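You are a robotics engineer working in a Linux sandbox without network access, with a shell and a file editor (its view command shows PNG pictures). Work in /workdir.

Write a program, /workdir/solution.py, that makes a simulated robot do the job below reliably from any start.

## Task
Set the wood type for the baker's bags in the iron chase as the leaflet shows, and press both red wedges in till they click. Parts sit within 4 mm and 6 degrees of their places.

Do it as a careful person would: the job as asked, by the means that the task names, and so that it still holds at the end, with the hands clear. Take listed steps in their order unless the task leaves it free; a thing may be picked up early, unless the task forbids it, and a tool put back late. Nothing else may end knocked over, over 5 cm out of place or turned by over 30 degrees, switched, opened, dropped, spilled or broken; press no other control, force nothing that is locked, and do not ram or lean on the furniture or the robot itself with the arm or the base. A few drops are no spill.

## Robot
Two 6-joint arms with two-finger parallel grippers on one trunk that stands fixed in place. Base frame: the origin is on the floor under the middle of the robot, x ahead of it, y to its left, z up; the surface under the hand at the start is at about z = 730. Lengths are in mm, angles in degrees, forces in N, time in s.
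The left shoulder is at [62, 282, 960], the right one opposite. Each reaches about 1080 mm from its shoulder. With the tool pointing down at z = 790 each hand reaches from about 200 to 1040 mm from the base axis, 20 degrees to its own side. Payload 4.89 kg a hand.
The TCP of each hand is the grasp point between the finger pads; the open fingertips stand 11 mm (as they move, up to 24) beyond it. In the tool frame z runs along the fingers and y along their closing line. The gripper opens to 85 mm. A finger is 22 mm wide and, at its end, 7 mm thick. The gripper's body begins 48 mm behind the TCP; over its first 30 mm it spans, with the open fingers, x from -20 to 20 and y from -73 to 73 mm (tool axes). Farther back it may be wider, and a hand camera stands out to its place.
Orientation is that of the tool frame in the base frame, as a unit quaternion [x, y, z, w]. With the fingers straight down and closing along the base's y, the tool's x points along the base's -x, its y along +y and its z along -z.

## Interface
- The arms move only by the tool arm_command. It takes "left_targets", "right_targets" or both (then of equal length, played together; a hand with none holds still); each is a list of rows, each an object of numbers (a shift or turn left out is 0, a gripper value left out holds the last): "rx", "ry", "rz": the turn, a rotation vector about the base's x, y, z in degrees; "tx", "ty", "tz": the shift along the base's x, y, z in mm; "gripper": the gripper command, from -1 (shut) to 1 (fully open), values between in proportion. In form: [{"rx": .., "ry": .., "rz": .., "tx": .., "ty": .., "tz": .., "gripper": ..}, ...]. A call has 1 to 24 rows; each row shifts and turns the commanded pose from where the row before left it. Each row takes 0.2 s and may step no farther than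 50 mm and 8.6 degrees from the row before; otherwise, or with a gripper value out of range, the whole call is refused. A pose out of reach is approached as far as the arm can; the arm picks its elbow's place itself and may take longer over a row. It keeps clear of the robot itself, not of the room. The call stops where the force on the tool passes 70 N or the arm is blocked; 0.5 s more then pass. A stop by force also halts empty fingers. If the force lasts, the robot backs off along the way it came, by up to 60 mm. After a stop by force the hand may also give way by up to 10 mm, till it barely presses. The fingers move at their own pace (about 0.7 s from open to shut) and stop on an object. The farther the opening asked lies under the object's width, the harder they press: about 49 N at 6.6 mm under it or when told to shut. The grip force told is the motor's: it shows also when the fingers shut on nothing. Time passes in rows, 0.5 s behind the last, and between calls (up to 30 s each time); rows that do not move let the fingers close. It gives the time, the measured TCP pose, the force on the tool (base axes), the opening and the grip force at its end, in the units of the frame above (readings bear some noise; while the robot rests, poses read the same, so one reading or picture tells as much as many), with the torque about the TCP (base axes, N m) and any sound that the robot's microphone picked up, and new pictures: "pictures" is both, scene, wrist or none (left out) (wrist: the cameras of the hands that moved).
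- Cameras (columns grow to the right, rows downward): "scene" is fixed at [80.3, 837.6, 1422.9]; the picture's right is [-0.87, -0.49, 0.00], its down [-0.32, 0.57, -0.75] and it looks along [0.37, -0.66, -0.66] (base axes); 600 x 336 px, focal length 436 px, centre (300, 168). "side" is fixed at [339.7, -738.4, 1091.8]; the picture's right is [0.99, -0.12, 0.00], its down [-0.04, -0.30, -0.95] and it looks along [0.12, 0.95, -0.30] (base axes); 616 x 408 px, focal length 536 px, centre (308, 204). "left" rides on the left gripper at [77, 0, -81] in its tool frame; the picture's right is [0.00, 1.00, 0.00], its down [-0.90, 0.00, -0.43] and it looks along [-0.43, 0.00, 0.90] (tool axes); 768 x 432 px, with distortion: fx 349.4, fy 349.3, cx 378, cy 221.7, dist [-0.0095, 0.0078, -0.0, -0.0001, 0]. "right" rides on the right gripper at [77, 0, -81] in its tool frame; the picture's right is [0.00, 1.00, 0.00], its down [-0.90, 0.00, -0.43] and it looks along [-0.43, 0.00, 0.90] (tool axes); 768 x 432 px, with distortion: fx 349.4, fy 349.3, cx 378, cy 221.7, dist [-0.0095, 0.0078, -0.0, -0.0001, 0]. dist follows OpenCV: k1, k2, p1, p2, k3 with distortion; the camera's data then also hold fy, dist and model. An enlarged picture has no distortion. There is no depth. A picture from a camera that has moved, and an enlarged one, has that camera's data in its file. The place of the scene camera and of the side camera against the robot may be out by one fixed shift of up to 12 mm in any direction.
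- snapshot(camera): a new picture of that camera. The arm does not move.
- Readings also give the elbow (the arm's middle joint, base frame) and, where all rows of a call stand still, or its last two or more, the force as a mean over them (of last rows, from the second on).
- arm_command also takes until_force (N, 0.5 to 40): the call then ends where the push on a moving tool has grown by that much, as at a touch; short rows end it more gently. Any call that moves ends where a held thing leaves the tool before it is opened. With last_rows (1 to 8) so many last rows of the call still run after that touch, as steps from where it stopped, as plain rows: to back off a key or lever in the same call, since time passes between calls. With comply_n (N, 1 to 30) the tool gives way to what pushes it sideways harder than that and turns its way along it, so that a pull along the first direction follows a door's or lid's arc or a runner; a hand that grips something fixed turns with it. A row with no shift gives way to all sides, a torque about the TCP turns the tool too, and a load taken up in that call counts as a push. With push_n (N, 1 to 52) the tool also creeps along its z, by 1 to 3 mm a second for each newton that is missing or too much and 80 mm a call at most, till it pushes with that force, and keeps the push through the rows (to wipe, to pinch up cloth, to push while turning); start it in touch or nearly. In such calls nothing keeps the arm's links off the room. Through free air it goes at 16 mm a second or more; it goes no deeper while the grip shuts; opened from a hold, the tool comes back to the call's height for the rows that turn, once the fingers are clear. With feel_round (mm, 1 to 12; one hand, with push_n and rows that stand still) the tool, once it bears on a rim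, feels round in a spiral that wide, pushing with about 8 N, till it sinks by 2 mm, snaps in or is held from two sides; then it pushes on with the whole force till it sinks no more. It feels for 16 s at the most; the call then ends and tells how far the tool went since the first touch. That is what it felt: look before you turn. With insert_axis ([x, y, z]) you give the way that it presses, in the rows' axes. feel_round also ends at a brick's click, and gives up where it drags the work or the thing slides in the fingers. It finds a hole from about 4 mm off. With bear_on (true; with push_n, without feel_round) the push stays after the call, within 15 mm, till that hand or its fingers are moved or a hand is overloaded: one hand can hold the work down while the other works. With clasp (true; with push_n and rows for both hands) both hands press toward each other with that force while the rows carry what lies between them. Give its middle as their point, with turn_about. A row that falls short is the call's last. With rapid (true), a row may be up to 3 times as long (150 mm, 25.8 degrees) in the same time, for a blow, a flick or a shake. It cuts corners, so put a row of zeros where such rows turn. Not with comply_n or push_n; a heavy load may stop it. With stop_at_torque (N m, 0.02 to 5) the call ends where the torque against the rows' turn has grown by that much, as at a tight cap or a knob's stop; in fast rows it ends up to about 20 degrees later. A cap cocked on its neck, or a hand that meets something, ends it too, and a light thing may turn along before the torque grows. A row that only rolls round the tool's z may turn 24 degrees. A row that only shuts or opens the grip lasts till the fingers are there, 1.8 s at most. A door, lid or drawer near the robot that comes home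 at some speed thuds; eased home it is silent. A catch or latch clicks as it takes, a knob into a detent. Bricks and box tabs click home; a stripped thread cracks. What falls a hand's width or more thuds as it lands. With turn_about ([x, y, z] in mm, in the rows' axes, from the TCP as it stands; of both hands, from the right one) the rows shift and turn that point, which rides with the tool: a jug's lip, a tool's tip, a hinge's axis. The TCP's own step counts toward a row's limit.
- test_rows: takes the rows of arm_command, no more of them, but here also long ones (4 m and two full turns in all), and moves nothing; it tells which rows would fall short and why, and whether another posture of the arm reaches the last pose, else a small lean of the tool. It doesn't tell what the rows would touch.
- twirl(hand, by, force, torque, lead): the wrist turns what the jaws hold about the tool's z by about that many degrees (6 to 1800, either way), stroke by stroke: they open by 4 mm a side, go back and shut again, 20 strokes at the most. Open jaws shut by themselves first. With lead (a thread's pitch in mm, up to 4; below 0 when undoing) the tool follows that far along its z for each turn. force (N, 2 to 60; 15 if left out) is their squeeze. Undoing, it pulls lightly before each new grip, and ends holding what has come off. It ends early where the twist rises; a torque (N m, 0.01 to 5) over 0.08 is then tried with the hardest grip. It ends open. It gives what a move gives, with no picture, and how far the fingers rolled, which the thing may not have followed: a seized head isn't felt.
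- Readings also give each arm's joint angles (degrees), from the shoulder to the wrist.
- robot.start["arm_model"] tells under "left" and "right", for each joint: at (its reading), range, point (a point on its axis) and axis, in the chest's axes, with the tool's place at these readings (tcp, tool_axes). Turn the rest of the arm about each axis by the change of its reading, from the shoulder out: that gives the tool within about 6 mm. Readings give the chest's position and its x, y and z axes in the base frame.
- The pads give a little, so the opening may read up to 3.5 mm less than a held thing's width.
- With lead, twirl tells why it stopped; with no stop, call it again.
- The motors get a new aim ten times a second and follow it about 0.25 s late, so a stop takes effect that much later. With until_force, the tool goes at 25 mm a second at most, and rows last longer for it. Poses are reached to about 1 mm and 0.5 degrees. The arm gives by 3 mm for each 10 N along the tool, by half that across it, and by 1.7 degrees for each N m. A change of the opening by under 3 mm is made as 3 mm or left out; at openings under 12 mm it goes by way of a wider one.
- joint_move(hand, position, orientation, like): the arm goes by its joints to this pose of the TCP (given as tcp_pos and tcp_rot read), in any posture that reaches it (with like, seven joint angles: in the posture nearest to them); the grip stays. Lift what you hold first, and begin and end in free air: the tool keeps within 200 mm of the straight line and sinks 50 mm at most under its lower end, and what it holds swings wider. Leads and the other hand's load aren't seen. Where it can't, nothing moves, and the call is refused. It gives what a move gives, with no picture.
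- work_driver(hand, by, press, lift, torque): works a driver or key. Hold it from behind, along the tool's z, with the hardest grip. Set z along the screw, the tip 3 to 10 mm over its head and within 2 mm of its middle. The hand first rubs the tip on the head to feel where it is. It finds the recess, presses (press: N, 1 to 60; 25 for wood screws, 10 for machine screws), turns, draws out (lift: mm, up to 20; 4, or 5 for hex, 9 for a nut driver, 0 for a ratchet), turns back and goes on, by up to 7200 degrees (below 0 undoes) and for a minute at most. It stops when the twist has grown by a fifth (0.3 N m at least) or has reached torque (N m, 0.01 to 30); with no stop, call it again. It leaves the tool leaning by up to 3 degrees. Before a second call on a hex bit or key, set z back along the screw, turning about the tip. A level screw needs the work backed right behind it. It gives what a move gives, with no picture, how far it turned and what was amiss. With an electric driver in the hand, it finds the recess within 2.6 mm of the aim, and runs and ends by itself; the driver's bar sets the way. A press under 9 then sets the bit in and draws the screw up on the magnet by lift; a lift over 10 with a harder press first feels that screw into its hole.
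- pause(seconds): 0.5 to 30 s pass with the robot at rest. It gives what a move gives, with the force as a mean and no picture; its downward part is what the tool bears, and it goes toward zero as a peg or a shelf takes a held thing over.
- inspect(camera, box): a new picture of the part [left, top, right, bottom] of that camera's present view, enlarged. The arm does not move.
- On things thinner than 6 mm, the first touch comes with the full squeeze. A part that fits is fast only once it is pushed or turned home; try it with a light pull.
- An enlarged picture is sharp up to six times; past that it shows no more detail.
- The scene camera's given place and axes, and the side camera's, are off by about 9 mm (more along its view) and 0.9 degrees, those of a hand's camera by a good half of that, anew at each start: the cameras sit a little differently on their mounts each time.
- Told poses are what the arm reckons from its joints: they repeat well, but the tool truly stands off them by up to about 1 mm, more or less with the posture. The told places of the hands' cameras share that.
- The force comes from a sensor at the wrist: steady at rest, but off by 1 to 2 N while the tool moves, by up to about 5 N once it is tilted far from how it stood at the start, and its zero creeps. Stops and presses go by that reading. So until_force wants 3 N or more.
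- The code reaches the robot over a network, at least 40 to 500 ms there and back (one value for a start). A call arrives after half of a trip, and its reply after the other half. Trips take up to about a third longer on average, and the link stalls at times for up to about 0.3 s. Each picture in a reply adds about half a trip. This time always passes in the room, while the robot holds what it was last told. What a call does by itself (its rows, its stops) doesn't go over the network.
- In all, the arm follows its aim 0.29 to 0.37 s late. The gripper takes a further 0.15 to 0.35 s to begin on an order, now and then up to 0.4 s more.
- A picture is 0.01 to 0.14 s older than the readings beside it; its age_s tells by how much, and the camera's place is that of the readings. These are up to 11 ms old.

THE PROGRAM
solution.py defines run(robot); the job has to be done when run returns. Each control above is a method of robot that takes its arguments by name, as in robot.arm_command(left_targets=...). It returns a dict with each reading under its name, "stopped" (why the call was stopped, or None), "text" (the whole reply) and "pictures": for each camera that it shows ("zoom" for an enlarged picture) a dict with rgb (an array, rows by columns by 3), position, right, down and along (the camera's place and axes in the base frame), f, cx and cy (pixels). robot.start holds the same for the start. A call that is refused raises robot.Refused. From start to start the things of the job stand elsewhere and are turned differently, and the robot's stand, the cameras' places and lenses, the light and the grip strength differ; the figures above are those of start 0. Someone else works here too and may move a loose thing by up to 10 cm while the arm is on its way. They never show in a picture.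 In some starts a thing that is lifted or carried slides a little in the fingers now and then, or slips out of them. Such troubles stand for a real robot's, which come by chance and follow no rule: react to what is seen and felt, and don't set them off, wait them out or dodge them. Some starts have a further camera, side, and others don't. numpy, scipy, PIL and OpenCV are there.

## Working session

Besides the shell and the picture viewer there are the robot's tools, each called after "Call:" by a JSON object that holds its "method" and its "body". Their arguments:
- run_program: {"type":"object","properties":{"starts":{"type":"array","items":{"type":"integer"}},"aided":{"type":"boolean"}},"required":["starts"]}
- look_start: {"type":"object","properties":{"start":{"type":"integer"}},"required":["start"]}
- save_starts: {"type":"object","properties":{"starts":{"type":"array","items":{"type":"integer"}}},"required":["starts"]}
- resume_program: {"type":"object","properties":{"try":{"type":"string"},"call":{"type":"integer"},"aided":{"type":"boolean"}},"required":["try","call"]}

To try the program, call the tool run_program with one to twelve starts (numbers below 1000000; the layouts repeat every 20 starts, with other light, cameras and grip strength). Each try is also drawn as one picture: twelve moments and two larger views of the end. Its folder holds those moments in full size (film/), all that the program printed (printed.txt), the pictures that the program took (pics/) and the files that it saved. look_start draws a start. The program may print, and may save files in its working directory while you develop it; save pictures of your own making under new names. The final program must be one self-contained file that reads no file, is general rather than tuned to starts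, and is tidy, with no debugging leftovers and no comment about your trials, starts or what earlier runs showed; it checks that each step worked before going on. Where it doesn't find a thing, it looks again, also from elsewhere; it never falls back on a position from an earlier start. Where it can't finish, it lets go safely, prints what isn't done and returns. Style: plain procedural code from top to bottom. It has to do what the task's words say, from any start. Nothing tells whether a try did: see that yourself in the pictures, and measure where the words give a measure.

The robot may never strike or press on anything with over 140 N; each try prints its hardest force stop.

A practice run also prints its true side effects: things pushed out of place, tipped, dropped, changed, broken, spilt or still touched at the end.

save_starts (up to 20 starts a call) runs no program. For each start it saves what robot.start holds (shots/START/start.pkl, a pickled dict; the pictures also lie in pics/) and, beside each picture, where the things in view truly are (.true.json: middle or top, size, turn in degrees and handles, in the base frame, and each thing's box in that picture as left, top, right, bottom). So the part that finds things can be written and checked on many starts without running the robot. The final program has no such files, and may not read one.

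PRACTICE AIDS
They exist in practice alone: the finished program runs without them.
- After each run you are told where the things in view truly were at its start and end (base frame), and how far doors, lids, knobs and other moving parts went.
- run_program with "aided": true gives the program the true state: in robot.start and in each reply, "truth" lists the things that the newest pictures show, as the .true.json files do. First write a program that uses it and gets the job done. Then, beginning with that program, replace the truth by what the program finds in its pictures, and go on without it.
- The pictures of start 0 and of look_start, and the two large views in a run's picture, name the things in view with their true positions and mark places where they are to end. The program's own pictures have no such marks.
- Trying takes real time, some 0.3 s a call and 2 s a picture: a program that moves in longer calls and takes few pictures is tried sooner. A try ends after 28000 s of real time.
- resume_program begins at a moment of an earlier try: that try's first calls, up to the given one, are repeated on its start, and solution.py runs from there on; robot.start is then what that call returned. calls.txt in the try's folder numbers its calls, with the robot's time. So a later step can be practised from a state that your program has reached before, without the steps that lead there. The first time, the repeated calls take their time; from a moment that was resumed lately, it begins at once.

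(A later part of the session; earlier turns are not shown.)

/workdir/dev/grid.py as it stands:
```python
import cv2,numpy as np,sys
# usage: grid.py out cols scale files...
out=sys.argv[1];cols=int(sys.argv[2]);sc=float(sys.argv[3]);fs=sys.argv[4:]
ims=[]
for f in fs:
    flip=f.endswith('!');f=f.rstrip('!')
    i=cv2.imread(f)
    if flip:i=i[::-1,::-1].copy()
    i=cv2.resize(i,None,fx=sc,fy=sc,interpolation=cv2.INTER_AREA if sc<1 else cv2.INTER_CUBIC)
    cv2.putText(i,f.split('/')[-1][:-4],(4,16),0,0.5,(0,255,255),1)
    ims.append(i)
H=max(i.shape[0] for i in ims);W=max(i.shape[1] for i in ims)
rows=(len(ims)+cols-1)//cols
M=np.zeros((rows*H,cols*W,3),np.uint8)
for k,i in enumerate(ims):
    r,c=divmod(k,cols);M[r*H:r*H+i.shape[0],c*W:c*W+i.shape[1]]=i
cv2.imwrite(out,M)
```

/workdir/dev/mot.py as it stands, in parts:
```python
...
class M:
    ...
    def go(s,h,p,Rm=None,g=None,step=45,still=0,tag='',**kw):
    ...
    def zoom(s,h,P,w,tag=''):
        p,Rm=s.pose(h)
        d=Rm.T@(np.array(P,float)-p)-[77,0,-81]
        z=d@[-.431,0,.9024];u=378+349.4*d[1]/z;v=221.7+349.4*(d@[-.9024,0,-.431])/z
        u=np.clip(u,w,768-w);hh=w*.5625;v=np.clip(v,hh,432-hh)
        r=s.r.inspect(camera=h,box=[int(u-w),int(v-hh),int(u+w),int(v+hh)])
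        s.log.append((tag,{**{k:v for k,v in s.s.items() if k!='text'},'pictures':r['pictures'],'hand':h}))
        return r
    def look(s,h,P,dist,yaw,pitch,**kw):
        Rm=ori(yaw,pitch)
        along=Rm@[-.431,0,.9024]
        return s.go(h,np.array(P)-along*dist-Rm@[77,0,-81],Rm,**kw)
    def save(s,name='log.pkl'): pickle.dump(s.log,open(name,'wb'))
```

Call:
{"method": "run_program", "body": {"starts": [0]}}

```text
start 0: the program ran to its end; ended at 148 s after 84 calls; force stops 1, the hardest at 73 N; side effects: none; picture: runs/005_start0/film.png
truly, at the start (base frame, mm): iron chase middle [554.0, 118.0, 742.0], turned -80.0 degrees; letter f block middle [616.0, 384.0, 742.0], turned -174.0 degrees; letter r block middle [710.0, 300.0, 742.0], turned -124.0 degrees; letter e block middle [439.0, -213.0, 742.0], turned -74.0 degrees; letter s block middle [663.0, -121.0, 742.0], turned -90.0 degrees; letter h block middle [610.0, -263.0, 742.0], turned 135.0 degrees; spacer strip middle [504.0, 312.0, 737.0], turned 150.0 degrees; letter b block middle [671.0, 525.0, 742.0], turned 8.0 degrees; letter r block middle [461.0, 415.0, 742.0], turned 122.0 degrees; letter e block middle [698.0, 144.0, 742.0], turned -174.0 degrees; letter a block middle [582.0, -120.0, 742.0], turned 48.0 degrees; letter d block middle [550.0, 597.0, 742.0], turned -127.0 degrees; spacer strip middle [323.0, -142.0, 737.0], turned 91.0 degrees; locking wedge middle [595.0, 455.0, 737.0], turned 33.0 degrees; locking wedge middle [687.0, 86.0, 737.0], turned 140.0 degrees; letter n block middle [568.0, -55.0, 742.0], turned -88.0 degrees
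truly, at the end (base frame, mm): iron chase middle [554.0, 118.0, 742.0], turned -80.0 degrees; letter f block middle [616.0, 384.0, 742.0], turned -174.0 degrees; letter r block middle [710.0, 300.0, 742.0], turned -124.0 degrees; letter e block middle [439.0, -213.0, 742.0], turned -74.0 degrees; letter s block middle [663.0, -121.0, 742.0], turned -90.0 degrees; letter h block middle [610.0, -263.0, 742.0], turned 135.0 degrees; spacer strip middle [504.0, 312.0, 737.0], turned 150.0 degrees; letter b block middle [671.0, 525.0, 742.0], turned 8.0 degrees; letter r block middle [461.0, 415.0, 742.0], turned 122.0 degrees; letter e block middle [698.0, 144.0, 742.0], turned -174.0 degrees; letter a block middle [582.0, -120.0, 742.0], turned 48.0 degrees; letter d block middle [550.0, 597.0, 742.0], turned -127.0 degrees; spacer strip middle [323.0, -142.0, 737.0], turned 91.0 degrees; locking wedge middle [595.0, 455.0, 737.0], turned 33.0 degrees; locking wedge middle [687.0, 86.0, 737.0], turned 140.0 degrees; letter p block middle [490.0, -55.0, 742.0], turned -94.0 degrees
joints allow a turn about the tool's z of: [190.0, -160.0]
chest position: [-0.1, 0.1, 960.0]
chest axes: [[1.0, 0.0, -0.0001], [0.0, 1.0, 0.0], [0.0001, 0.0, 1.0]]
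stops so far: 1, the hardest at 73 N
touch chase 80.8 [553.8, 118.3, 765.9] [-0.089, 0.996, 0.0, 0.0] [-0.3, -0.4, 1.1] 0.0 stopped in row 16 (left hand): the force on the tool changed by as much as was asked; the commanded pose now lies on the row's line, as far along as the tool got
   pause 81.8 [553.8, 118.3, 765.9] [-0.089, 0.996, 0.0, 0.0] [-0.2, -0.5, 0.0] 0.0 None
touch chase 87.2 [618.3, 129.3, 778.9] [-0.086, 0.996, 0.0, 0.0] [-0.7, -0.4, 0.7] 0.0 stopped in row 8 (left hand): the force on the tool changed by as much as was asked; the commanded pose now lies on the row's line, as far along as the tool got
   pause 88.3 [618.3, 129.4, 778.9] [-0.086, 0.996, 0.0, 0.0] [-0.1, 0.0, 0.1] 0.0 None
view 92.4 [588.3, 118.1, 843.6] [0.001, 0.976, -0.003, -0.217] [-0.1, -0.2, 0.2] 85.1 None
view 94.3 [544.9, 117.7, 850.9] [0.001, 1.0, 0.0, -0.002] [0.0, 0.0, 0.0] 85.1 None
view 97.5 [555.1, 120.8, 868.0] [-0.642, 0.762, -0.053, -0.066] [-0.4, 0.1, 0.0] 85.1 None
view 100.6 [546.6, 121.8, 850.6] [0.978, -0.193, 0.084, 0.017] [-0.1, 0.3, 0.3] 85.1 None
view 103.8 [541.2, 45.9, 889.6] [-0.636, 0.761, 0.083, 0.096] [-0.5, 0.2, -0.2] 85.1 None
view 107.6 [536.0, 123.2, 945.6] [0.171, 0.982, 0.011, -0.085] [0.2, -0.2, 0.0] 85.1 None
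view 110.7 [553.1, 110.6, 849.8] [0.762, 0.642, 0.068, -0.057] [-0.8, 0.2, 0.5] 85.1 None
view 112.5 [544.2, 63.6, 866.0] [0.732, 0.611, 0.232, -0.192] [-0.2, 1.3, -0.8] 85.1 None
view 116.2 [515.3, 118.2, 861.6] [-0.001, 0.996, -0.001, 0.088] [-0.5, 0.2, -0.1] 85.1 None
view 122.0 [587.7, 118.6, 843.6] [0.0, 0.976, -0.002, -0.216] [-0.4, 0.3, 1.2] 85.1 None
view 124.0 [545.0, 117.7, 849.8] [-0.001, 1.0, 0.003, 0.001] [-0.4, -0.6, -0.1] 85.1 None
view 127.2 [553.8, 115.5, 868.8] [0.642, 0.762, 0.054, -0.068] [-0.5, -0.4, -0.8] 85.1 None
view 129.5 [548.9, 114.8, 854.5] [0.932, 0.351, 0.082, -0.031] [-0.4, -0.2, -0.4] 85.1 None
view 132.3 [540.4, 190.3, 889.4] [0.637, 0.76, -0.082, 0.1] [-0.4, -0.5, 0.4] 85.1 None
view 136.0 [536.8, 113.0, 945.3] [-0.172, 0.981, -0.018, -0.085] [-0.3, 0.2, 0.2] 85.1 None
view 139.2 [553.0, 125.3, 849.4] [0.763, -0.64, 0.065, 0.057] [-0.4, -0.4, 0.3] 85.1 None
view 141.1 [544.3, 171.7, 865.9] [0.731, -0.612, 0.229, 0.194] [0.4, -0.5, 0.5] 85.1 None
view 144.9 [515.5, 118.1, 862.6] [-0.001, 0.996, -0.003, 0.087] [-0.1, -0.4, -0.5] 85.1 None
```

```bash
cd /workdir; head -32 runs/005_start0/printed.txt | cut -c1-230; ls runs/005_start0/
```

```text
go 3.6 [399.6, 199.6, 850.3] [0.0, 1.0, 0.001, 0.001] [0.0, 0.1, 0.1] 85.1 None
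pause 5.2 [399.8, 199.8, 850.3] [0.0, 1.0, 0.0, 0.0] [0.0, 0.2, 0.3] 85.1 None
zero 6.1 [399.8, 199.8, 850.4] [0.0, 1.0, 0.0, 0.0] [0.0, -0.1, 0.2] 85.1 None
zero 7.0 [399.8, 199.8, 850.3] [0.0, 1.0, 0.0, 0.0] [0.0, 0.0, 0.1] 85.1 None
.3 7.9 [399.8, 199.8, 850.4] [0.0, 1.0, 0.0, 0.0] [0.1, -0.1, -0.2] 85.1 None
.3 8.8 [399.8, 199.8, 850.3] [0.0, 1.0, 0.0, 0.0] [0.3, 0.0, 0.4] 85.1 None
.3 9.7 [400.8, 200.2, 850.4] [0.0, 1.0, 0.0, 0.0] [0.1, 0.1, -0.1] 85.1 None
y40 10.6 [400.7, 240.0, 850.0] [0.0, 1.0, -0.002, 0.0] [-0.3, -0.2, 0.4] 85.1 None
pause 12.2 [400.6, 240.0, 850.0] [0.0, 1.0, 0.0, 0.0] [-0.1, -0.3, 0.2] 85.1 None
y-40 13.1 [400.2, 199.8, 850.3] [0.0, 1.0, 0.002, 0.0] [-0.4, 0.5, 0.0] 85.1 None
pause 14.7 [400.1, 199.7, 850.2] [0.0, 1.0, 0.0, 0.0] [-0.4, 0.5, 0.0] 85.1 None
touch 85 20.4 [380.8, 200.4, 740.8] [0.0, 1.0, 0.0, 0.0] [-0.1, -0.1, 0.7] 85.1 stopped in row 16 (left hand): the force on the tool changed by as much as was asked; the commanded pose now lies on the row's line, as far along as t
   pause 21.5 [380.8, 200.5, 740.8] [0.0, 1.0, 0.0, 0.0] [-0.5, 0.1, 0.6] 85.1 None
touch 60 27.6 [380.5, 199.8, 748.8] [0.0, 1.0, 0.0, 0.0] [0.0, 0.1, 1.1] 60.4 stopped in row 12 (left hand): the force on the tool changed by as much as was asked; the commanded pose now lies on the row's line, as far along as the
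   pause 28.6 [380.5, 199.9, 748.8] [0.0, 1.0, 0.0, 0.0] [-0.2, 0.3, 0.9] 60.4 None
touch 50 34.4 [380.3, 200.0, 751.0] [0.0, 1.0, 0.0, 0.0] [-0.3, 0.1, 0.6] 50.5 stopped in row 10 (left hand): the force on the tool changed by as much as was asked; the commanded pose now lies on the row's line, as far along as th
   pause 35.5 [380.3, 200.0, 751.1] [0.0, 1.0, 0.0, 0.0] [-0.5, 0.2, 0.7] 50.5 None
touch 42 41.2 [379.9, 200.0, 752.1] [0.0, 1.0, 0.0, 0.0] [-0.2, -0.4, 0.9] 42.6 stopped in row 10 (left hand): the force on the tool changed by as much as was asked; the commanded pose now lies on the row's line, as far along as t
   pause 42.3 [379.9, 200.0, 752.1] [0.0, 1.0, 0.0, 0.0] [-0.4, -0.5, 0.4] 42.6 None
touch 30 47.8 [380.6, 199.9, 753.5] [0.0, 1.0, 0.0, 0.0] [-0.6, -0.6, 0.9] 30.4 stopped in row 9 (left hand): the force on the tool changed by as much as was asked; the commanded pose now lies on the row's line, as far along as th
   pause 48.9 [380.6, 199.9, 753.5] [0.0, 1.0, 0.0, 0.0] [-0.6, -0.3, 0.5] 30.4 None
touch 22 58.6 [380.7, 199.8, 754.0] [0.0, 1.0, 0.001, 0.0] [-0.3, 0.6, 4.0] 22.0 stopped in row 1 (left hand): the force on the tool changed by as much as was asked; the commanded pose now lies on the row's line, as far along as t
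   pause 59.7 [380.7, 199.8, 754.0] [0.0, 1.0, 0.001, 0.0] [-0.2, 0.6, 4.0] 22.0 None
touch 15 65.0 [379.8, 200.0, 754.1] [0.0, 1.0, -0.002, 0.0] [-0.1, -0.1, 0.9] 15.2 stopped in row 8 (left hand): the force on the tool changed by as much as was asked; the commanded pose now lies on the row's line, as far along as
   pause 66.1 [379.8, 200.0, 754.1] [0.0, 1.0, -0.003, 0.0] [-0.5, -0.3, 0.2] 15.2 None
touch 0 71.5 [380.2, 199.9, 753.8] [0.0, 1.0, 0.001, 0.001] [-0.3, -0.3, 0.7] 0.0 stopped in row 9 (left hand): the force on the tool changed by as much as was asked; the commanded pose now lies on the row's line, as far along as 
   pause 72.6 [380.2, 199.9, 753.8] [0.0, 1.0, 0.001, 0.002] [-0.3, -0.2, 0.6] 0.0 None
t: 73.9
left_tcp_pos: [380.1, 200.1, 800.6]
left_tcp_rot: [-0.001, 1.0, -0.002, -0.002]
left_ft_force: [-0.2, 0.0, 0.0]
left_ft_torque: [0.01, -0.03, -0.01]
calls.txt
film
film.png
log.pkl
pics
printed.txt
solution.py
```

```bash
cd /workdir; python3 -c "
import pickle
L=pickle.load(open('runs/005_start0/log.pkl','rb'))
print([(t,list(s['pictures'])) for t,s in L])
"; python3 dev/grid.py out/a.png 4 0.6 $(for i in 1 2 3 4 5 6 7 8 9 10 11 12 13 14 15 16 17 18 19 0; do echo shots/$i/pics/000_left.png; done)
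```

```text
[('fing85', ['zoom']), ('fing60', ['zoom']), ('fing50', ['zoom']), ('fing42', ['zoom']), ('fing30', ['zoom']), ('fing22', ['zoom']), ('fing15', ['zoom']), ('fing0', ['zoom']), ('chase', ['left']), ('chase', ['left']), ('chase', ['left']), ('chase', ['left']), ('chase', ['left']), ('chase', ['left']), ('chase', ['left']), ('chase', ['left']), ('chase', ['left']), ('chase', ['right']), ('chase', ['right']), ('chase', ['right']), ('chase', ['right']), ('chase', ['right']), ('chase', ['right']), ('chase', ['right']), ('chase', ['right']), ('chase', ['right'])]
```

View /workdir/out/a.png

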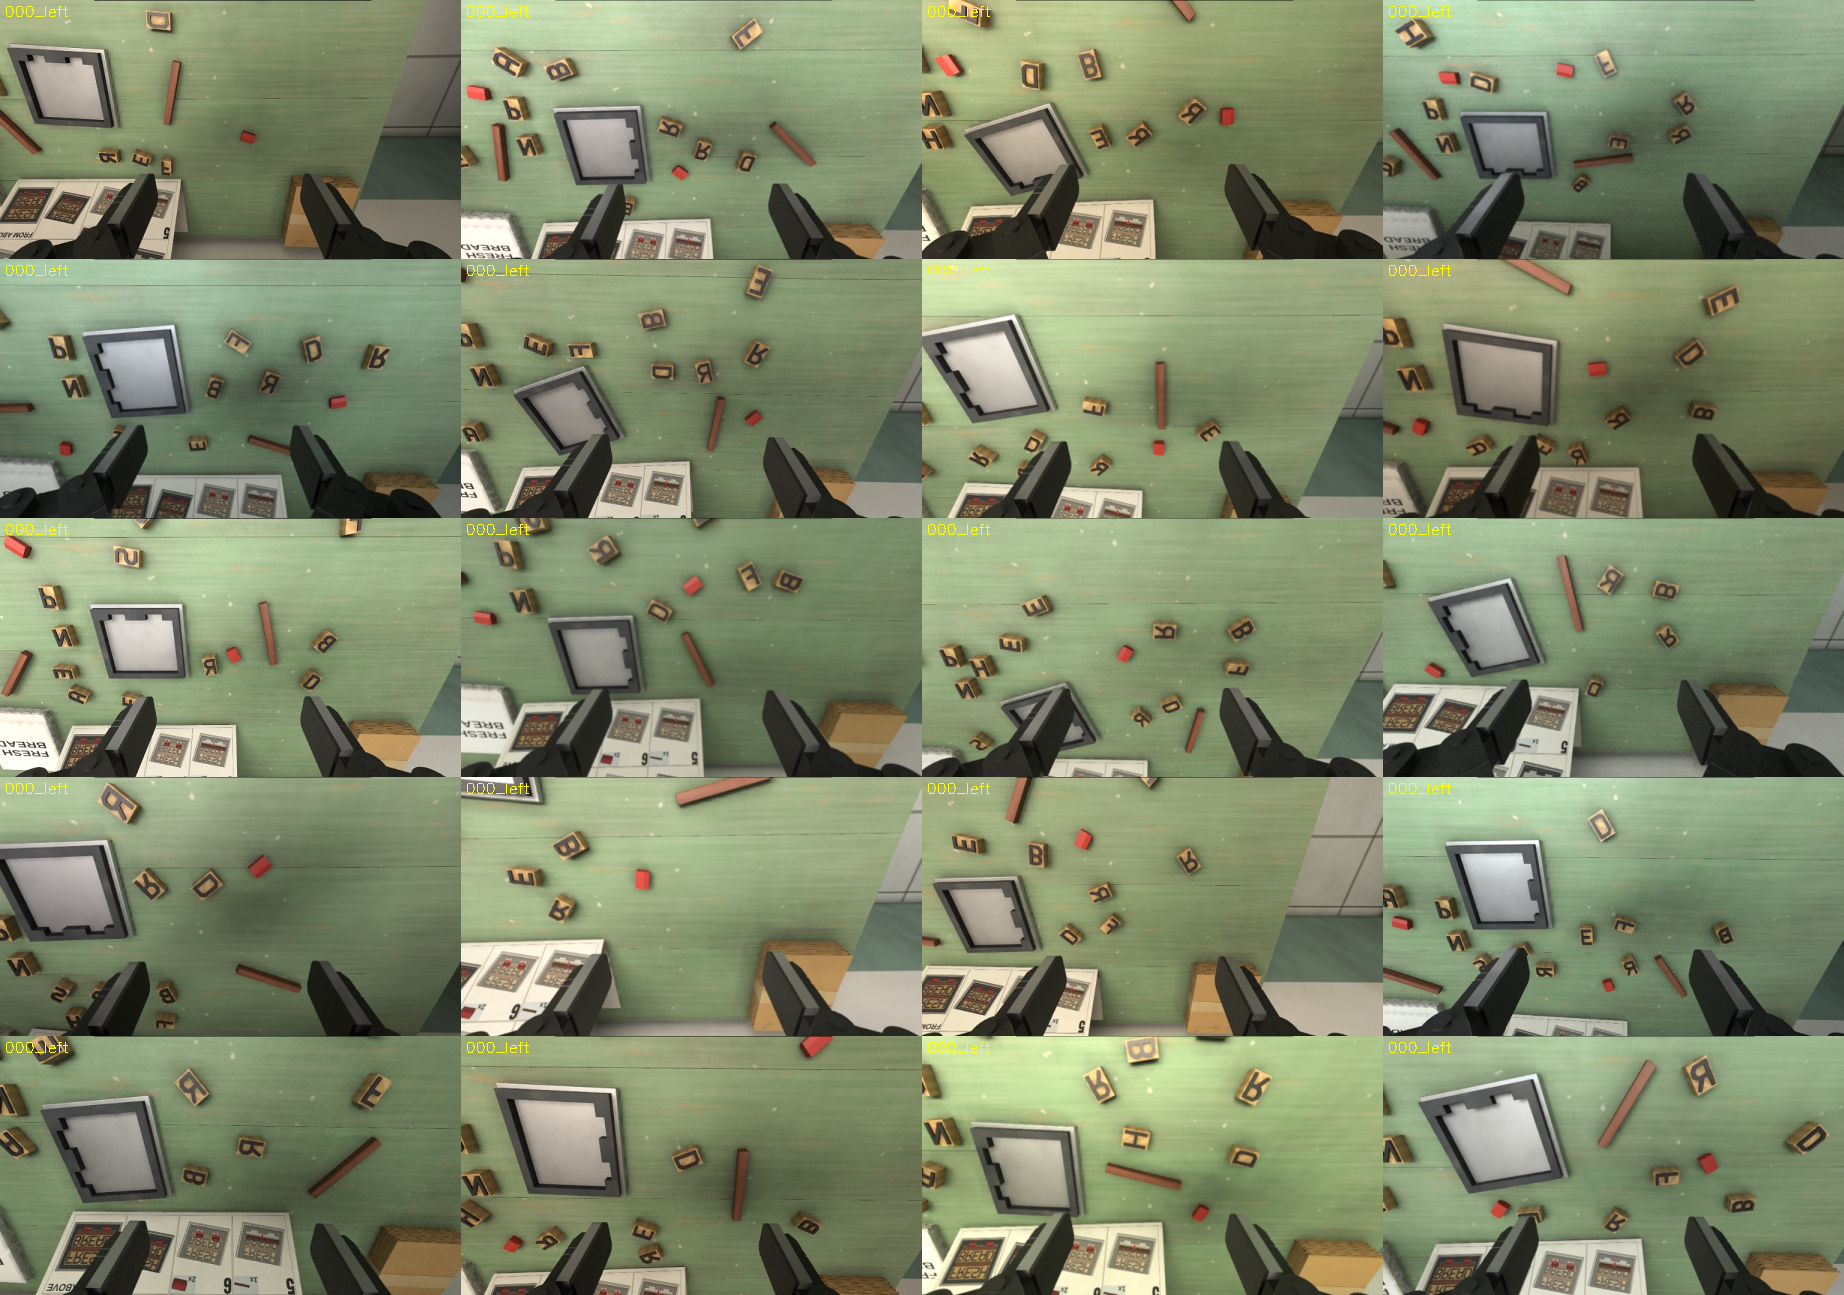

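```bash
cd /workdir; cp runs/005_start0/log.pkl dev/log_chase0.pkl; cat > solution.py <<'E'
import sys; sys.path.insert(0,'/workdir/dev')
from mot import *
def run(robot):
    m=M(robot)
    L={'F':(616,384,-174),'B':(671,525,8),'R':(461,415,122),'D':(550,597,-127)}
    Rr={'E':(439,-213,-74),'S':(663,-121,-90),'H':(610,-263,135),'A':(582,-120,48),'N':(568,-55,-88),'P':(490,-55,-94)}
    for h,T in [('left',L),('right',Rr)]:
        for k,(x,y,a) in T.items():
            y0=(a+90)%180-90
            m.look(h,[x,y,753],180,y0,25.5,still=2); m.zoom(h,[x,y,753],64,tag=k+'top')
            m.look(h,[x,y,750],190,y0,-12,still=2); m.zoom(h,[x,y,750],64,tag=k+'obl')
            if k in 'SH':
                for yy in (y0+60,y0-60,(y0+360)%360-180+(20 if y0<0 else -20)):
                    m.look(h,[x,y,745],190,np.clip(yy,-150,150),-15,still=2); m.zoom(h,[x,y,745],64,tag=k+'side')
                m.look(h,[x,y,745],190,0,0)
        m.go(h,[450,450 if h=='left' else -350,1000],D)
    m.look('right',[323,-142,740],190,0,0,still=2); m.zoom('right',[323,-142,740],160,tag='strip')
    m.look('right',[323,-190,740],160,50,0,still=2); m.zoom('right',[323,-200,740],64,tag='strip')
    m.go('right',[450,-350,1000],D)
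    C=np.array([554,118,750]);u=np.array([.174,-.985,0]);v=np.array([.985,.174,0])
    for su in (-35,35):
        for yaw,pitch in [(10,25.5),(100,5),(-80,5),(170,-10)]:
            m.look('left',C+su*u-62*v,150,yaw,pitch,still=2); m.zoom('left',C+su*u-62*v,70,tag='notch')
        m.look('left',C,200,0,0)
    r=robot.inspect(camera='left',box=[0,0,768,432]); print(list(r.keys()))
    m.save()
E
```

```text
(no output)
```

Call:
{"method": "run_program", "body": {"starts": [0]}}

```text
start 0: the program ran to its end; ended at 124 s after 80 calls; force stops 0; side effects: none; picture: runs/006_start0/film.png
truly, at the start (base frame, mm): iron chase middle [554.0, 118.0, 742.0], turned -80.0 degrees; letter f block middle [616.0, 384.0, 742.0], turned -174.0 degrees; letter r block middle [710.0, 300.0, 742.0], turned -124.0 degrees; letter e block middle [439.0, -213.0, 742.0], turned -74.0 degrees; letter s block middle [663.0, -121.0, 742.0], turned -90.0 degrees; letter h block middle [610.0, -263.0, 742.0], turned 135.0 degrees; spacer strip middle [504.0, 312.0, 737.0], turned 150.0 degrees; letter b block middle [671.0, 525.0, 742.0], turned 8.0 degrees; letter r block middle [461.0, 415.0, 742.0], turned 122.0 degrees; letter e block middle [698.0, 144.0, 742.0], turned -174.0 degrees; letter a block middle [582.0, -120.0, 742.0], turned 48.0 degrees; letter d block middle [550.0, 597.0, 742.0], turned -127.0 degrees; spacer strip middle [323.0, -142.0, 737.0], turned 91.0 degrees; locking wedge middle [595.0, 455.0, 737.0], turned 33.0 degrees; locking wedge middle [687.0, 86.0, 737.0], turned 140.0 degrees; letter n block middle [568.0, -55.0, 742.0], turned -88.0 degrees
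truly, at the end (base frame, mm): iron chase middle [554.0, 118.0, 742.0], turned -80.0 degrees; letter f block middle [616.0, 384.0, 742.0], turned -174.0 degrees; letter r block middle [710.0, 300.0, 742.0], turned -124.0 degrees; letter e block middle [439.0, -213.0, 742.0], turned -74.0 degrees; letter s block middle [663.0, -121.0, 742.0], turned -90.0 degrees; letter h block middle [610.0, -263.0, 742.0], turned 135.0 degrees; spacer strip middle [504.0, 312.0, 737.0], turned 150.0 degrees; letter b block middle [671.0, 525.0, 742.0], turned 8.0 degrees; letter r block middle [461.0, 415.0, 742.0], turned 122.0 degrees; letter e block middle [698.0, 144.0, 742.0], turned -174.0 degrees; letter a block middle [582.0, -120.0, 742.0], turned 48.0 degrees; letter d block middle [550.0, 597.0, 742.0], turned -127.0 degrees; spacer strip middle [323.0, -142.0, 737.0], turned 91.0 degrees; locking wedge middle [595.0, 455.0, 737.0], turned 33.0 degrees; locking wedge middle [687.0, 86.0, 737.0], turned 140.0 degrees; letter p block middle [490.0, -55.0, 742.0], turned -94.0 degrees
['stopped', 'text', '1.00 times; it has an f, cx and cy of its own', 'pictures']
```

```bash
cd /workdir; cp runs/006_start0/log.pkl dev/log_letters0.pkl; cat > dev/rect.py <<'E'
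import pickle,numpy as np,cv2
L=pickle.load(open('dev/log_letters0.pkl','rb'))
T={'F':(616,384,-174),'B':(671,525,8),'R':(461,415,122),'D':(550,597,-127),'E':(439,-213,-74),'S':(663,-121,-90),'H':(610,-263,135),'A':(582,-120,48),'N':(568,-55,-88),'P':(490,-55,-94)}
ims=[];sides=[]
for tag,s in L:
    c=s['pictures']['zoom']
    if tag.endswith('side') or tag in('strip',) or tag in ('Fobl','Aobl'): sides.append(cv2.resize(c['rgb'],None,fx=.5,fy=.5,interpolation=cv2.INTER_AREA))
    if not tag.endswith('top'):continue
    x,y,a=T[tag[0]];a=np.radians(a)
    k=8
    U,V=np.meshgrid((np.arange(44*k)+.5)/k-22,-((np.arange(56*k)+.5)/k-28))
    P=np.stack([x+U*np.cos(a)-V*np.sin(a),y+U*np.sin(a)+V*np.cos(a),0*U+753],-1)-c['position']
    z=P@c['along']
    im=cv2.remap(c['rgb'],(c['cx']-.5+c['f']*(P@c['right'])/z).astype('f4'),(c['cy']-.5+c['f']*(P@c['down'])/z).astype('f4'),cv2.INTER_LINEAR)
    ims.append(im)
cv2.imwrite('out/a.png',np.vstack([np.hstack(ims[:5]),np.hstack(ims[5:])])[...,::-1])
print(len(sides))
cv2.imwrite('out/b.png',np.vstack([np.hstack(sides[:5]),np.hstack(sides[5:10])])[...,::-1])
n=[cv2.resize(s['pictures']['zoom']['rgb'],None,fx=.6,fy=.6,interpolation=cv2.INTER_AREA) for t,s in L if t=='notch']
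cv2.imwrite('out/c.png',np.vstack([np.hstack(n[:4]),np.hstack(n[4:])])[...,::-1])
E
python3 dev/rect.py
```

```text
10
```

View /workdir/out/a.png

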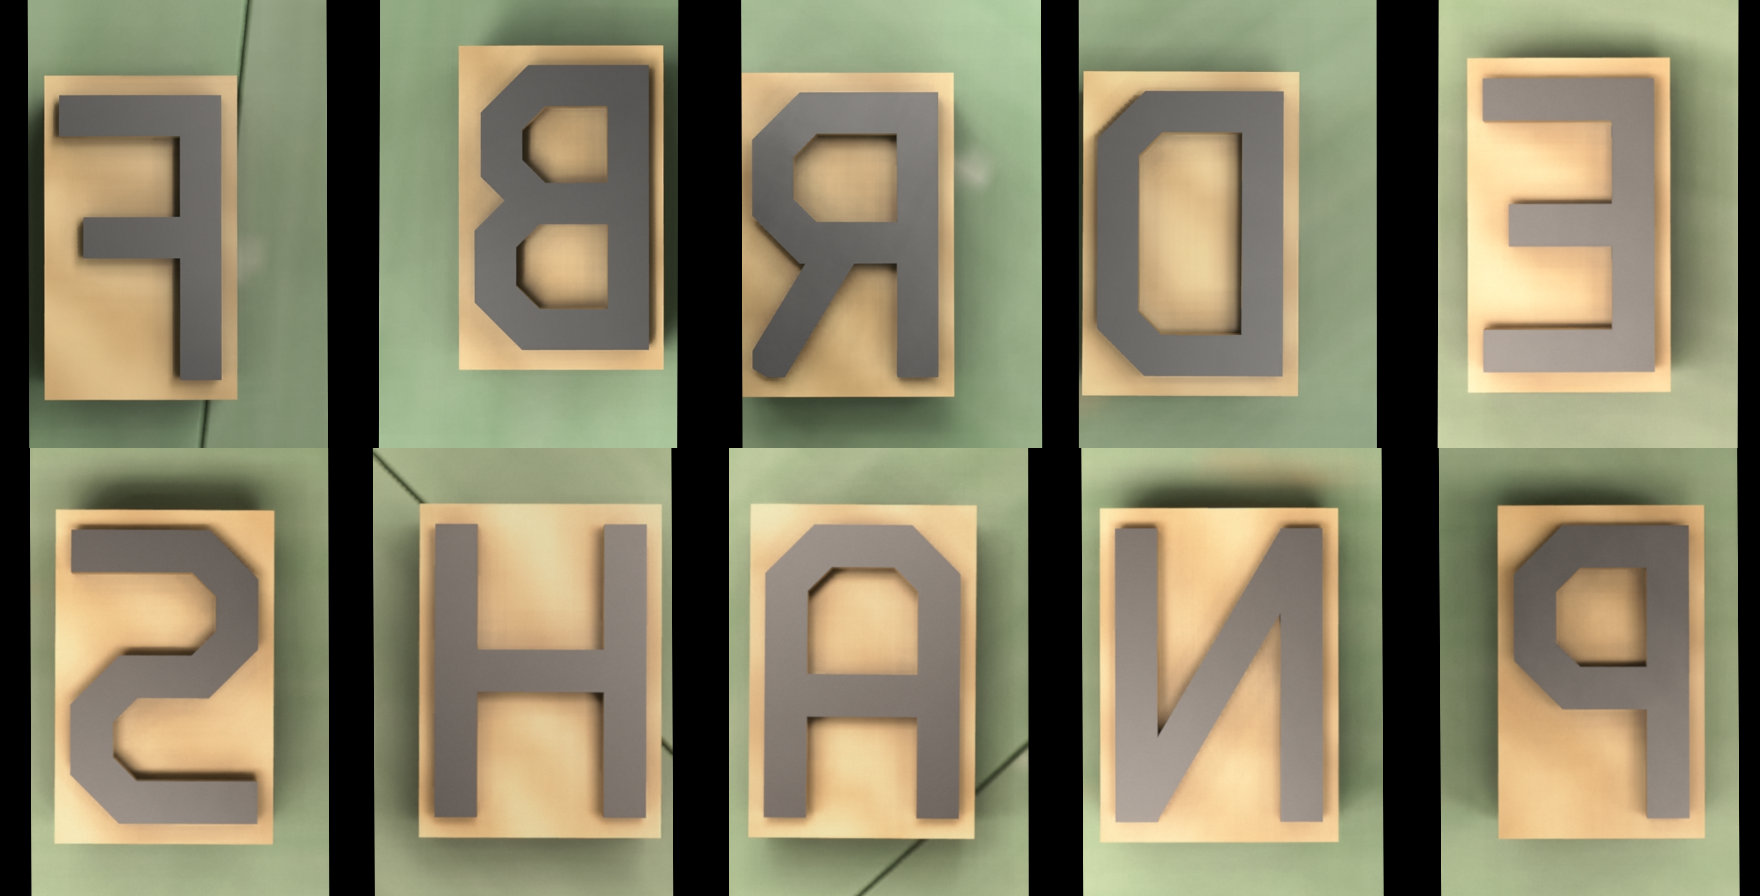

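View /workdir/out/b.png

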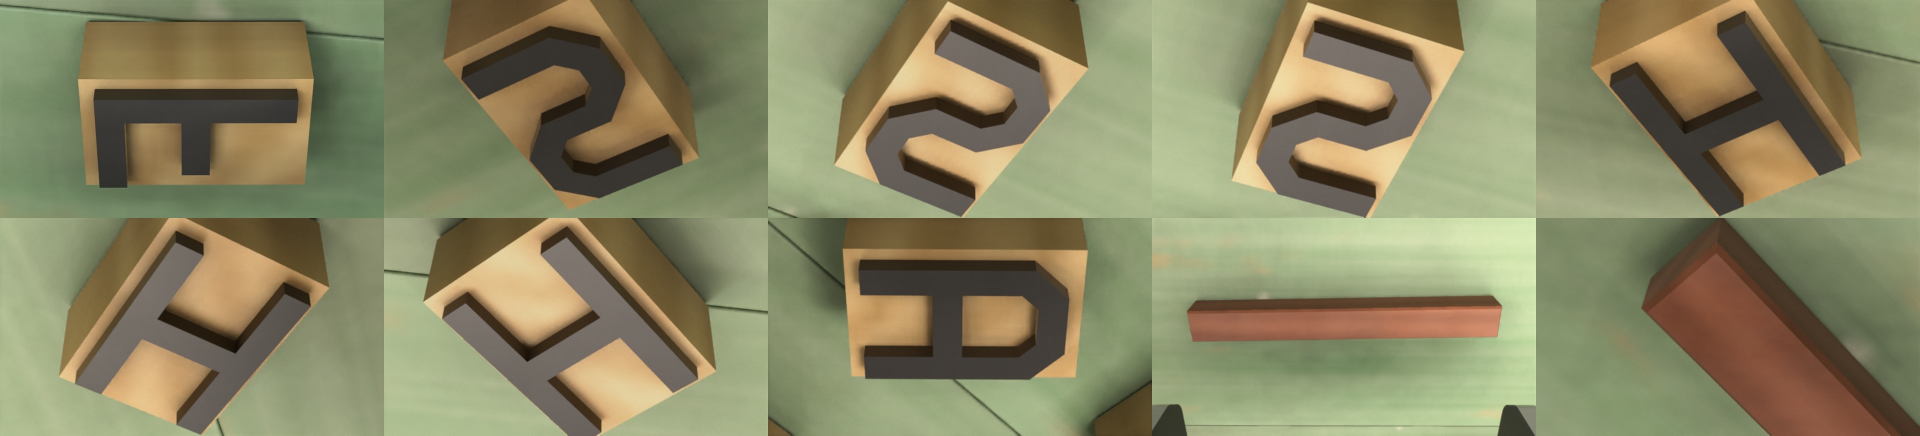

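View /workdir/out/c.png

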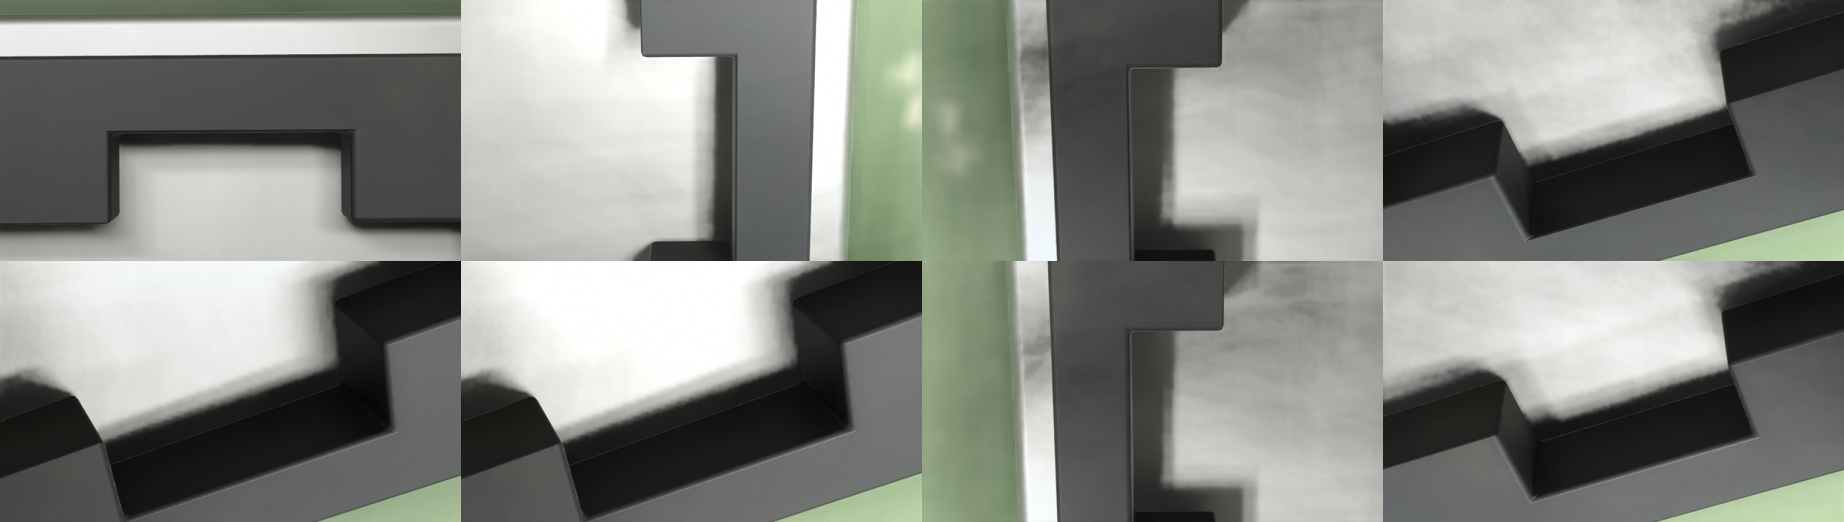

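```bash
cd /workdir; cat > dev/vis.py <<'E'
import numpy as np, cv2
from scipy.spatial.transform import Rotation
from scipy.ndimage import map_coordinates, gaussian_filter1d

def rot(axis, deg): return Rotation.from_euler(axis, deg, degrees=True).as_matrix()
def frame(R=np.eye(3), p=(0,0,0)):
    T=np.eye(4); T[:3,:3]=R; T[:3,3]=p; return T
def apply(T,P): return np.asarray(P,float)@T[:3,:3].T+T[:3,3]
def nudge(x): return frame(Rotation.from_rotvec(x[3:6],degrees=True).as_matrix(),x[:3])
inv=np.linalg.inv

def view_of(pic,mount=np.eye(4)):
    R=Rotation.from_matrix(np.column_stack([pic['right'],pic['down'],pic['along']])).as_matrix()
    told=frame(R,pic['position'])
    return dict(rgb=pic['rgb'].astype(np.float32),told=told,T=told@mount,f=np.array([pic['f'],pic.get('fy',pic['f'])]),c=np.array([pic['cx'],pic['cy']])-.5,dist=np.array(pic.get('dist',np.zeros(5)),float))
def pixels(view,Q):
    n=Q[...,:2]/np.maximum(Q[...,2:],1e-3)
    k1,k2,p1,p2,k3=view['dist']
    x,y=n[...,0],n[...,1]; r=np.minimum(x*x+y*y,4)
    g=1+r*(k1+r*(k2+r*k3))
    return np.stack([x*g+2*p1*x*y+p2*(r+2*x*x),y*g+p1*(r+2*y*y)+2*p2*x*y],-1)*view['f']+view['c']
def project(view,P): return pixels(view,apply(inv(view['T']),P))
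def sample(img,uv):
    sh=uv.shape[:-1]; q=uv.reshape(-1,2).astype(np.float32)
    return np.stack([map_coordinates(img[...,k],[q[:,1],q[:,0]],order=1,mode='nearest') for k in range(3)],-1).reshape(*sh,3)
E
cat > dev/ba0.py <<'E'
import sys; sys.path.insert(0,'dev')
from vis import *
import pickle
from scipy.optimize import least_squares
L=[(list(s['pictures'])[0],list(s['pictures'].values())[0]) for t,s in pickle.load(open('dev/log_chase0.pkl','rb')) if t=='chase']
L2=[('left',s['pictures']['zoom']) for t,s in pickle.load(open('dev/log_letters0.pkl','rb')) if t=='notch']
names='ox oy0 oy1 ix iy0 iy1 ny n0 n1'.split()
g0=np.array([83.5,-77,77,69.5,-53,63,-65,19,51.])
def polys(g):
    ox,oy0,oy1,ix,iy0,iy1,ny,n0,n1=g
    outer=[(-ox,oy0),(ox,oy0),(ox,oy1),(-ox,oy1)]
    inner=[(-ix,iy0),(-ix,iy1),(ix,iy1),(ix,iy0),(n1,iy0),(n1,ny),(n0,ny),(n0,iy0),(-n0,iy0),(-n0,ny),(-n1,ny),(-n1,iy0)]
    return outer,inner
def pts(g):
    P=[];N=[];D=[]
    for poly,poly0 in zip(polys(g),polys(g0)):
        for i in range(len(poly)):
            a,b=np.array(poly[i]),np.array(poly[(i+1)%len(poly)])
            l0=np.linalg.norm(np.subtract(poly0[i],poly0[(i+1)%len(poly)]))
            d=(b-a)/np.linalg.norm(b-a)
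            for t in np.linspace(2/l0,1-2/l0,int(l0/2)):
                P.append([*(a+(b-a)*t),25]);N.append([d[1],-d[0],0]);D.append([*d,0])
    return np.array(P),np.array(N),np.array(D)
V=[(h,view_of(p)) for h,p in L+L2]
def unpack(x):
    g=x[:9].copy(); g[2]=-g[1]
    return g,{'left':nudge(x[9:15]),'right':nudge(x[15:21])},{'left':frame(rot('z',x[24]),x[21:24]),'right':frame(rot('z',x[28]),x[25:28])}
x=np.r_[g0,np.zeros(12),554,118,730,-80,554,118,730,-80]
for it,rng in enumerate([9,7,5,3,2,1.2,1,1]):
    g,M,C=unpack(x);P,N,D=pts(g);obs=[]
    for k,(h,v) in enumerate(V):
        if k>=len(L) and it<4: continue
        v['T']=v['told']@M[h]
        W=apply(C[h],P);uv=project(v,W);t=project(v,apply(C[h],P+D*.1))-uv;o=project(v,apply(C[h],P+N*.1))-uv
        t/=np.linalg.norm(t,axis=1)[:,None];n=t[:,::-1]*[1,-1];n*=np.sign((n*o).sum(1))[:,None]
        sc=v['f'][0]/np.linalg.norm(W-v['T'][:3,3],axis=1).mean()
        s=np.arange(-rng*sc-2,rng*sc+2,.25)
        pr=sample(v['rgb'],uv[:,None]+n[:,None]*s[None,:,None]).mean(-1)
        d=gaussian_filter1d(pr,3,axis=1,order=1)*4
        cam=apply(inv(C[h]),v['T'][:3,3])
        side=((cam-P)*N).sum(1)>0
        if it>=5: d=np.where(side[:,None],-d,d)
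        j=d.argmax(1);ok=(d.max(1)>np.where(side,3,8))&(j>0)&(j<len(s)-1)&(uv[:,0]>5)&(uv[:,0]<763)&(uv[:,1]>5)&(uv[:,1]<427)
        if it<5: ok&=~side
        else: ok&=np.abs(((cam-P)*N).sum(1))>30
        obs.append((k,np.where(ok)[0],(uv+n*s[j][:,None])[ok],n[ok],sc,side[ok]))
    def res(x,per=False):
        g,M,C=unpack(x);P,_,_=pts(g if it>1 else g0);r=[]
        for k,i,q,n,sc,sd in obs:
            h,v=V[k]
            r.append(((pixels(v,apply(inv(v['told']@M[h])@C[h],P[i]))-q)*n).sum(1)/sc)
        return r if per else np.concatenate(r)
    x=least_squares(res,x,loss='cauchy',f_scale=max(.2,rng/5),max_nfev=15).x
    print(it,np.median(abs(res(x))).round(3))
np.set_printoptions(precision=2,suppress=True,linewidth=200)
print(dict(zip(names,x[:9].round(2))));print(x[9:15],x[15:21],x[21:25],x[25:])
print([round(float(np.median(abs(r))),2) for r in res(x,True)])
print('side',[round(float(np.median(r[o[5]])),2) for r,o in zip(res(x,True),obs)])
print('sil',[round(float(np.median(r[~o[5]])),2) for r,o in zip(res(x,True),obs)])
np.save('dev/ba0.npy',x)
E
time python3 dev/ba0.py
```

```text
0 0.286
1 4.952
2 0.48
3 0.275
4 0.246
5 0.29
6 0.28
7 0.273
{'ox': np.float64(55.58), 'oy0': np.float64(-102.63), 'oy1': np.float64(-19.45), 'ix': np.float64(11.05), 'iy0': np.float64(122.8), 'iy1': np.float64(118.88), 'ny': np.float64(-70.64), 'n0': np.float64(-77.36), 'n1': np.float64(177.69)}
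[-1.09 -3.91 11.24  0.16 -0.01 -2.31] [-22.17  -2.1   14.81   2.73   1.88  -1.69] [571.57 131.4  729.74 -77.1 ] [555.3  126.83 721.57 -78.54]
[0.1, 0.47, 0.24, 0.07, 0.68, 0.22, 0.2, 0.35, 1.04, 0.91, 0.3, 0.14, 0.27, 0.19, 0.08, 0.11, 0.13, 0.54, nan, nan, nan, nan, nan, nan, nan, 1.57]
side [-0.25, 0.16, 0.37, -0.36, 0.03, 1.26, -0.26, 0.18, 0.46, 0.43, 1.9, -1.04, 0.4, -0.03, -0.77, 0.01, -0.11, -0.56, nan, nan, nan, nan, nan, nan, nan, -1.57]
sil [0.09, -0.04, 0.09, 0.02, 0.53, -0.05, -0.05, -0.06, -0.02, 1.3, -0.18, 0.04, 0.05, 0.02, 0.03, 0.01, 0.02, -0.07, nan, nan, nan, nan, nan, nan, nan, nan]
numpy/_core/fromnumeric.py:3860: RuntimeWarning: Mean of empty slice.
  return _methods._mean(a, axis=axis, dtype=dtype,
numpy/_core/_methods.py:144: RuntimeWarning: invalid value encountered in scalar divide
  ret = ret.dtype.type(ret / rcount)

real	0m23.007s
user	0m23.090s
sys	0m0.393s
```

```bash
cd /workdir; sed -i 's/return r if per else np.concatenate(r)/return r if per else np.concatenate(r+[(x[:9]-g0)*.05,x[9:21]*.02])/; s/x=least_squares(res,x,loss=.cauchy.,f_scale=max(.2,rng\/5),max_nfev=15).x/x=x+least_squares(lambda d:res(x+d),0*x,loss="cauchy",f_scale=max(.2,rng\/5),max_nfev=25).x/; s/\[9,7,5,3,2,1.2,1,1\]/[8,5,3,2,2,1.2,1,.8]/' dev/ba0.py; cat >> dev/ba0.py <<'E'
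g,M,C=unpack(x);P,N,D=pts(g);ims=[]
for k in [0,4,9,13,18,21]:
    h,v=V[k];v['T']=v['told']@M[h];im=v['rgb'].astype('u1')[:432].copy()
    for q in project(v,apply(C[h],P)): cv2.circle(im,tuple((q*16).astype(int)),12,(255,0,0),-1,cv2.LINE_AA,4)
    ims.append(im)
cv2.imwrite('out/a.png',np.vstack([np.hstack(ims[:2]),np.hstack(ims[2:4]),np.hstack(ims[4:])])[...,::-1])
E
python3 dev/ba0.py 2>&1 | sed 's/np.float64//g'
```

```text
numpy/_core/fromnumeric.py:3860: RuntimeWarning: Mean of empty slice.
  return _methods._mean(a, axis=axis, dtype=dtype,
numpy/_core/_methods.py:144: RuntimeWarning: invalid value encountered in scalar divide
  ret = ret.dtype.type(ret / rcount)
0 0.28
1 0.24
2 0.14
3 0.138
4 0.13
5 0.139
6 0.132
7 0.134
{'ox': (82.01), 'oy0': (-75.6), 'oy1': (77.0), 'ix': (69.45), 'iy0': (-54.36), 'iy1': (62.94), 'ny': (-66.21), 'n0': (19.38), 'n1': (50.67)}
[-0.62 -4.4  -2.78  0.15 -0.16  0.2 ] [ 0.3   1.03  2.51 -0.14 -0.06  0.29] [553.76 118.32 729.12 -79.77] [553.86 117.57 728.59 -79.91]
[0.18, 0.13, 0.13, 0.13, 0.16, 0.15, 0.13, 0.09, 0.13, 0.24, 0.1, 0.14, 0.15, 0.16, 0.17, 0.1, 0.13, 0.15, nan, 0.18, 0.24, 0.08, 0.08, 0.1, 0.14, 0.1]
side [-0.12, 0.04, -0.04, -0.12, 0.03, -0.07, 0.02, -0.07, -0.35, 0.06, 0.03, -0.03, 0.02, 0.21, 0.17, 0.04, -0.04, -0.18, nan, nan, nan, 0.03, 0.08, 0.1, nan, 0.1]
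sil [0.31, -0.13, -0.03, -0.12, -0.17, -0.3, -0.13, 0.09, 0.13, 0.18, 0.05, -0.01, -0.28, 0.02, 0.15, 0.05, 0.12, -0.01, nan, 0.18, -0.24, -0.1, 0.06, 0.06, -0.14, 0.03]
```

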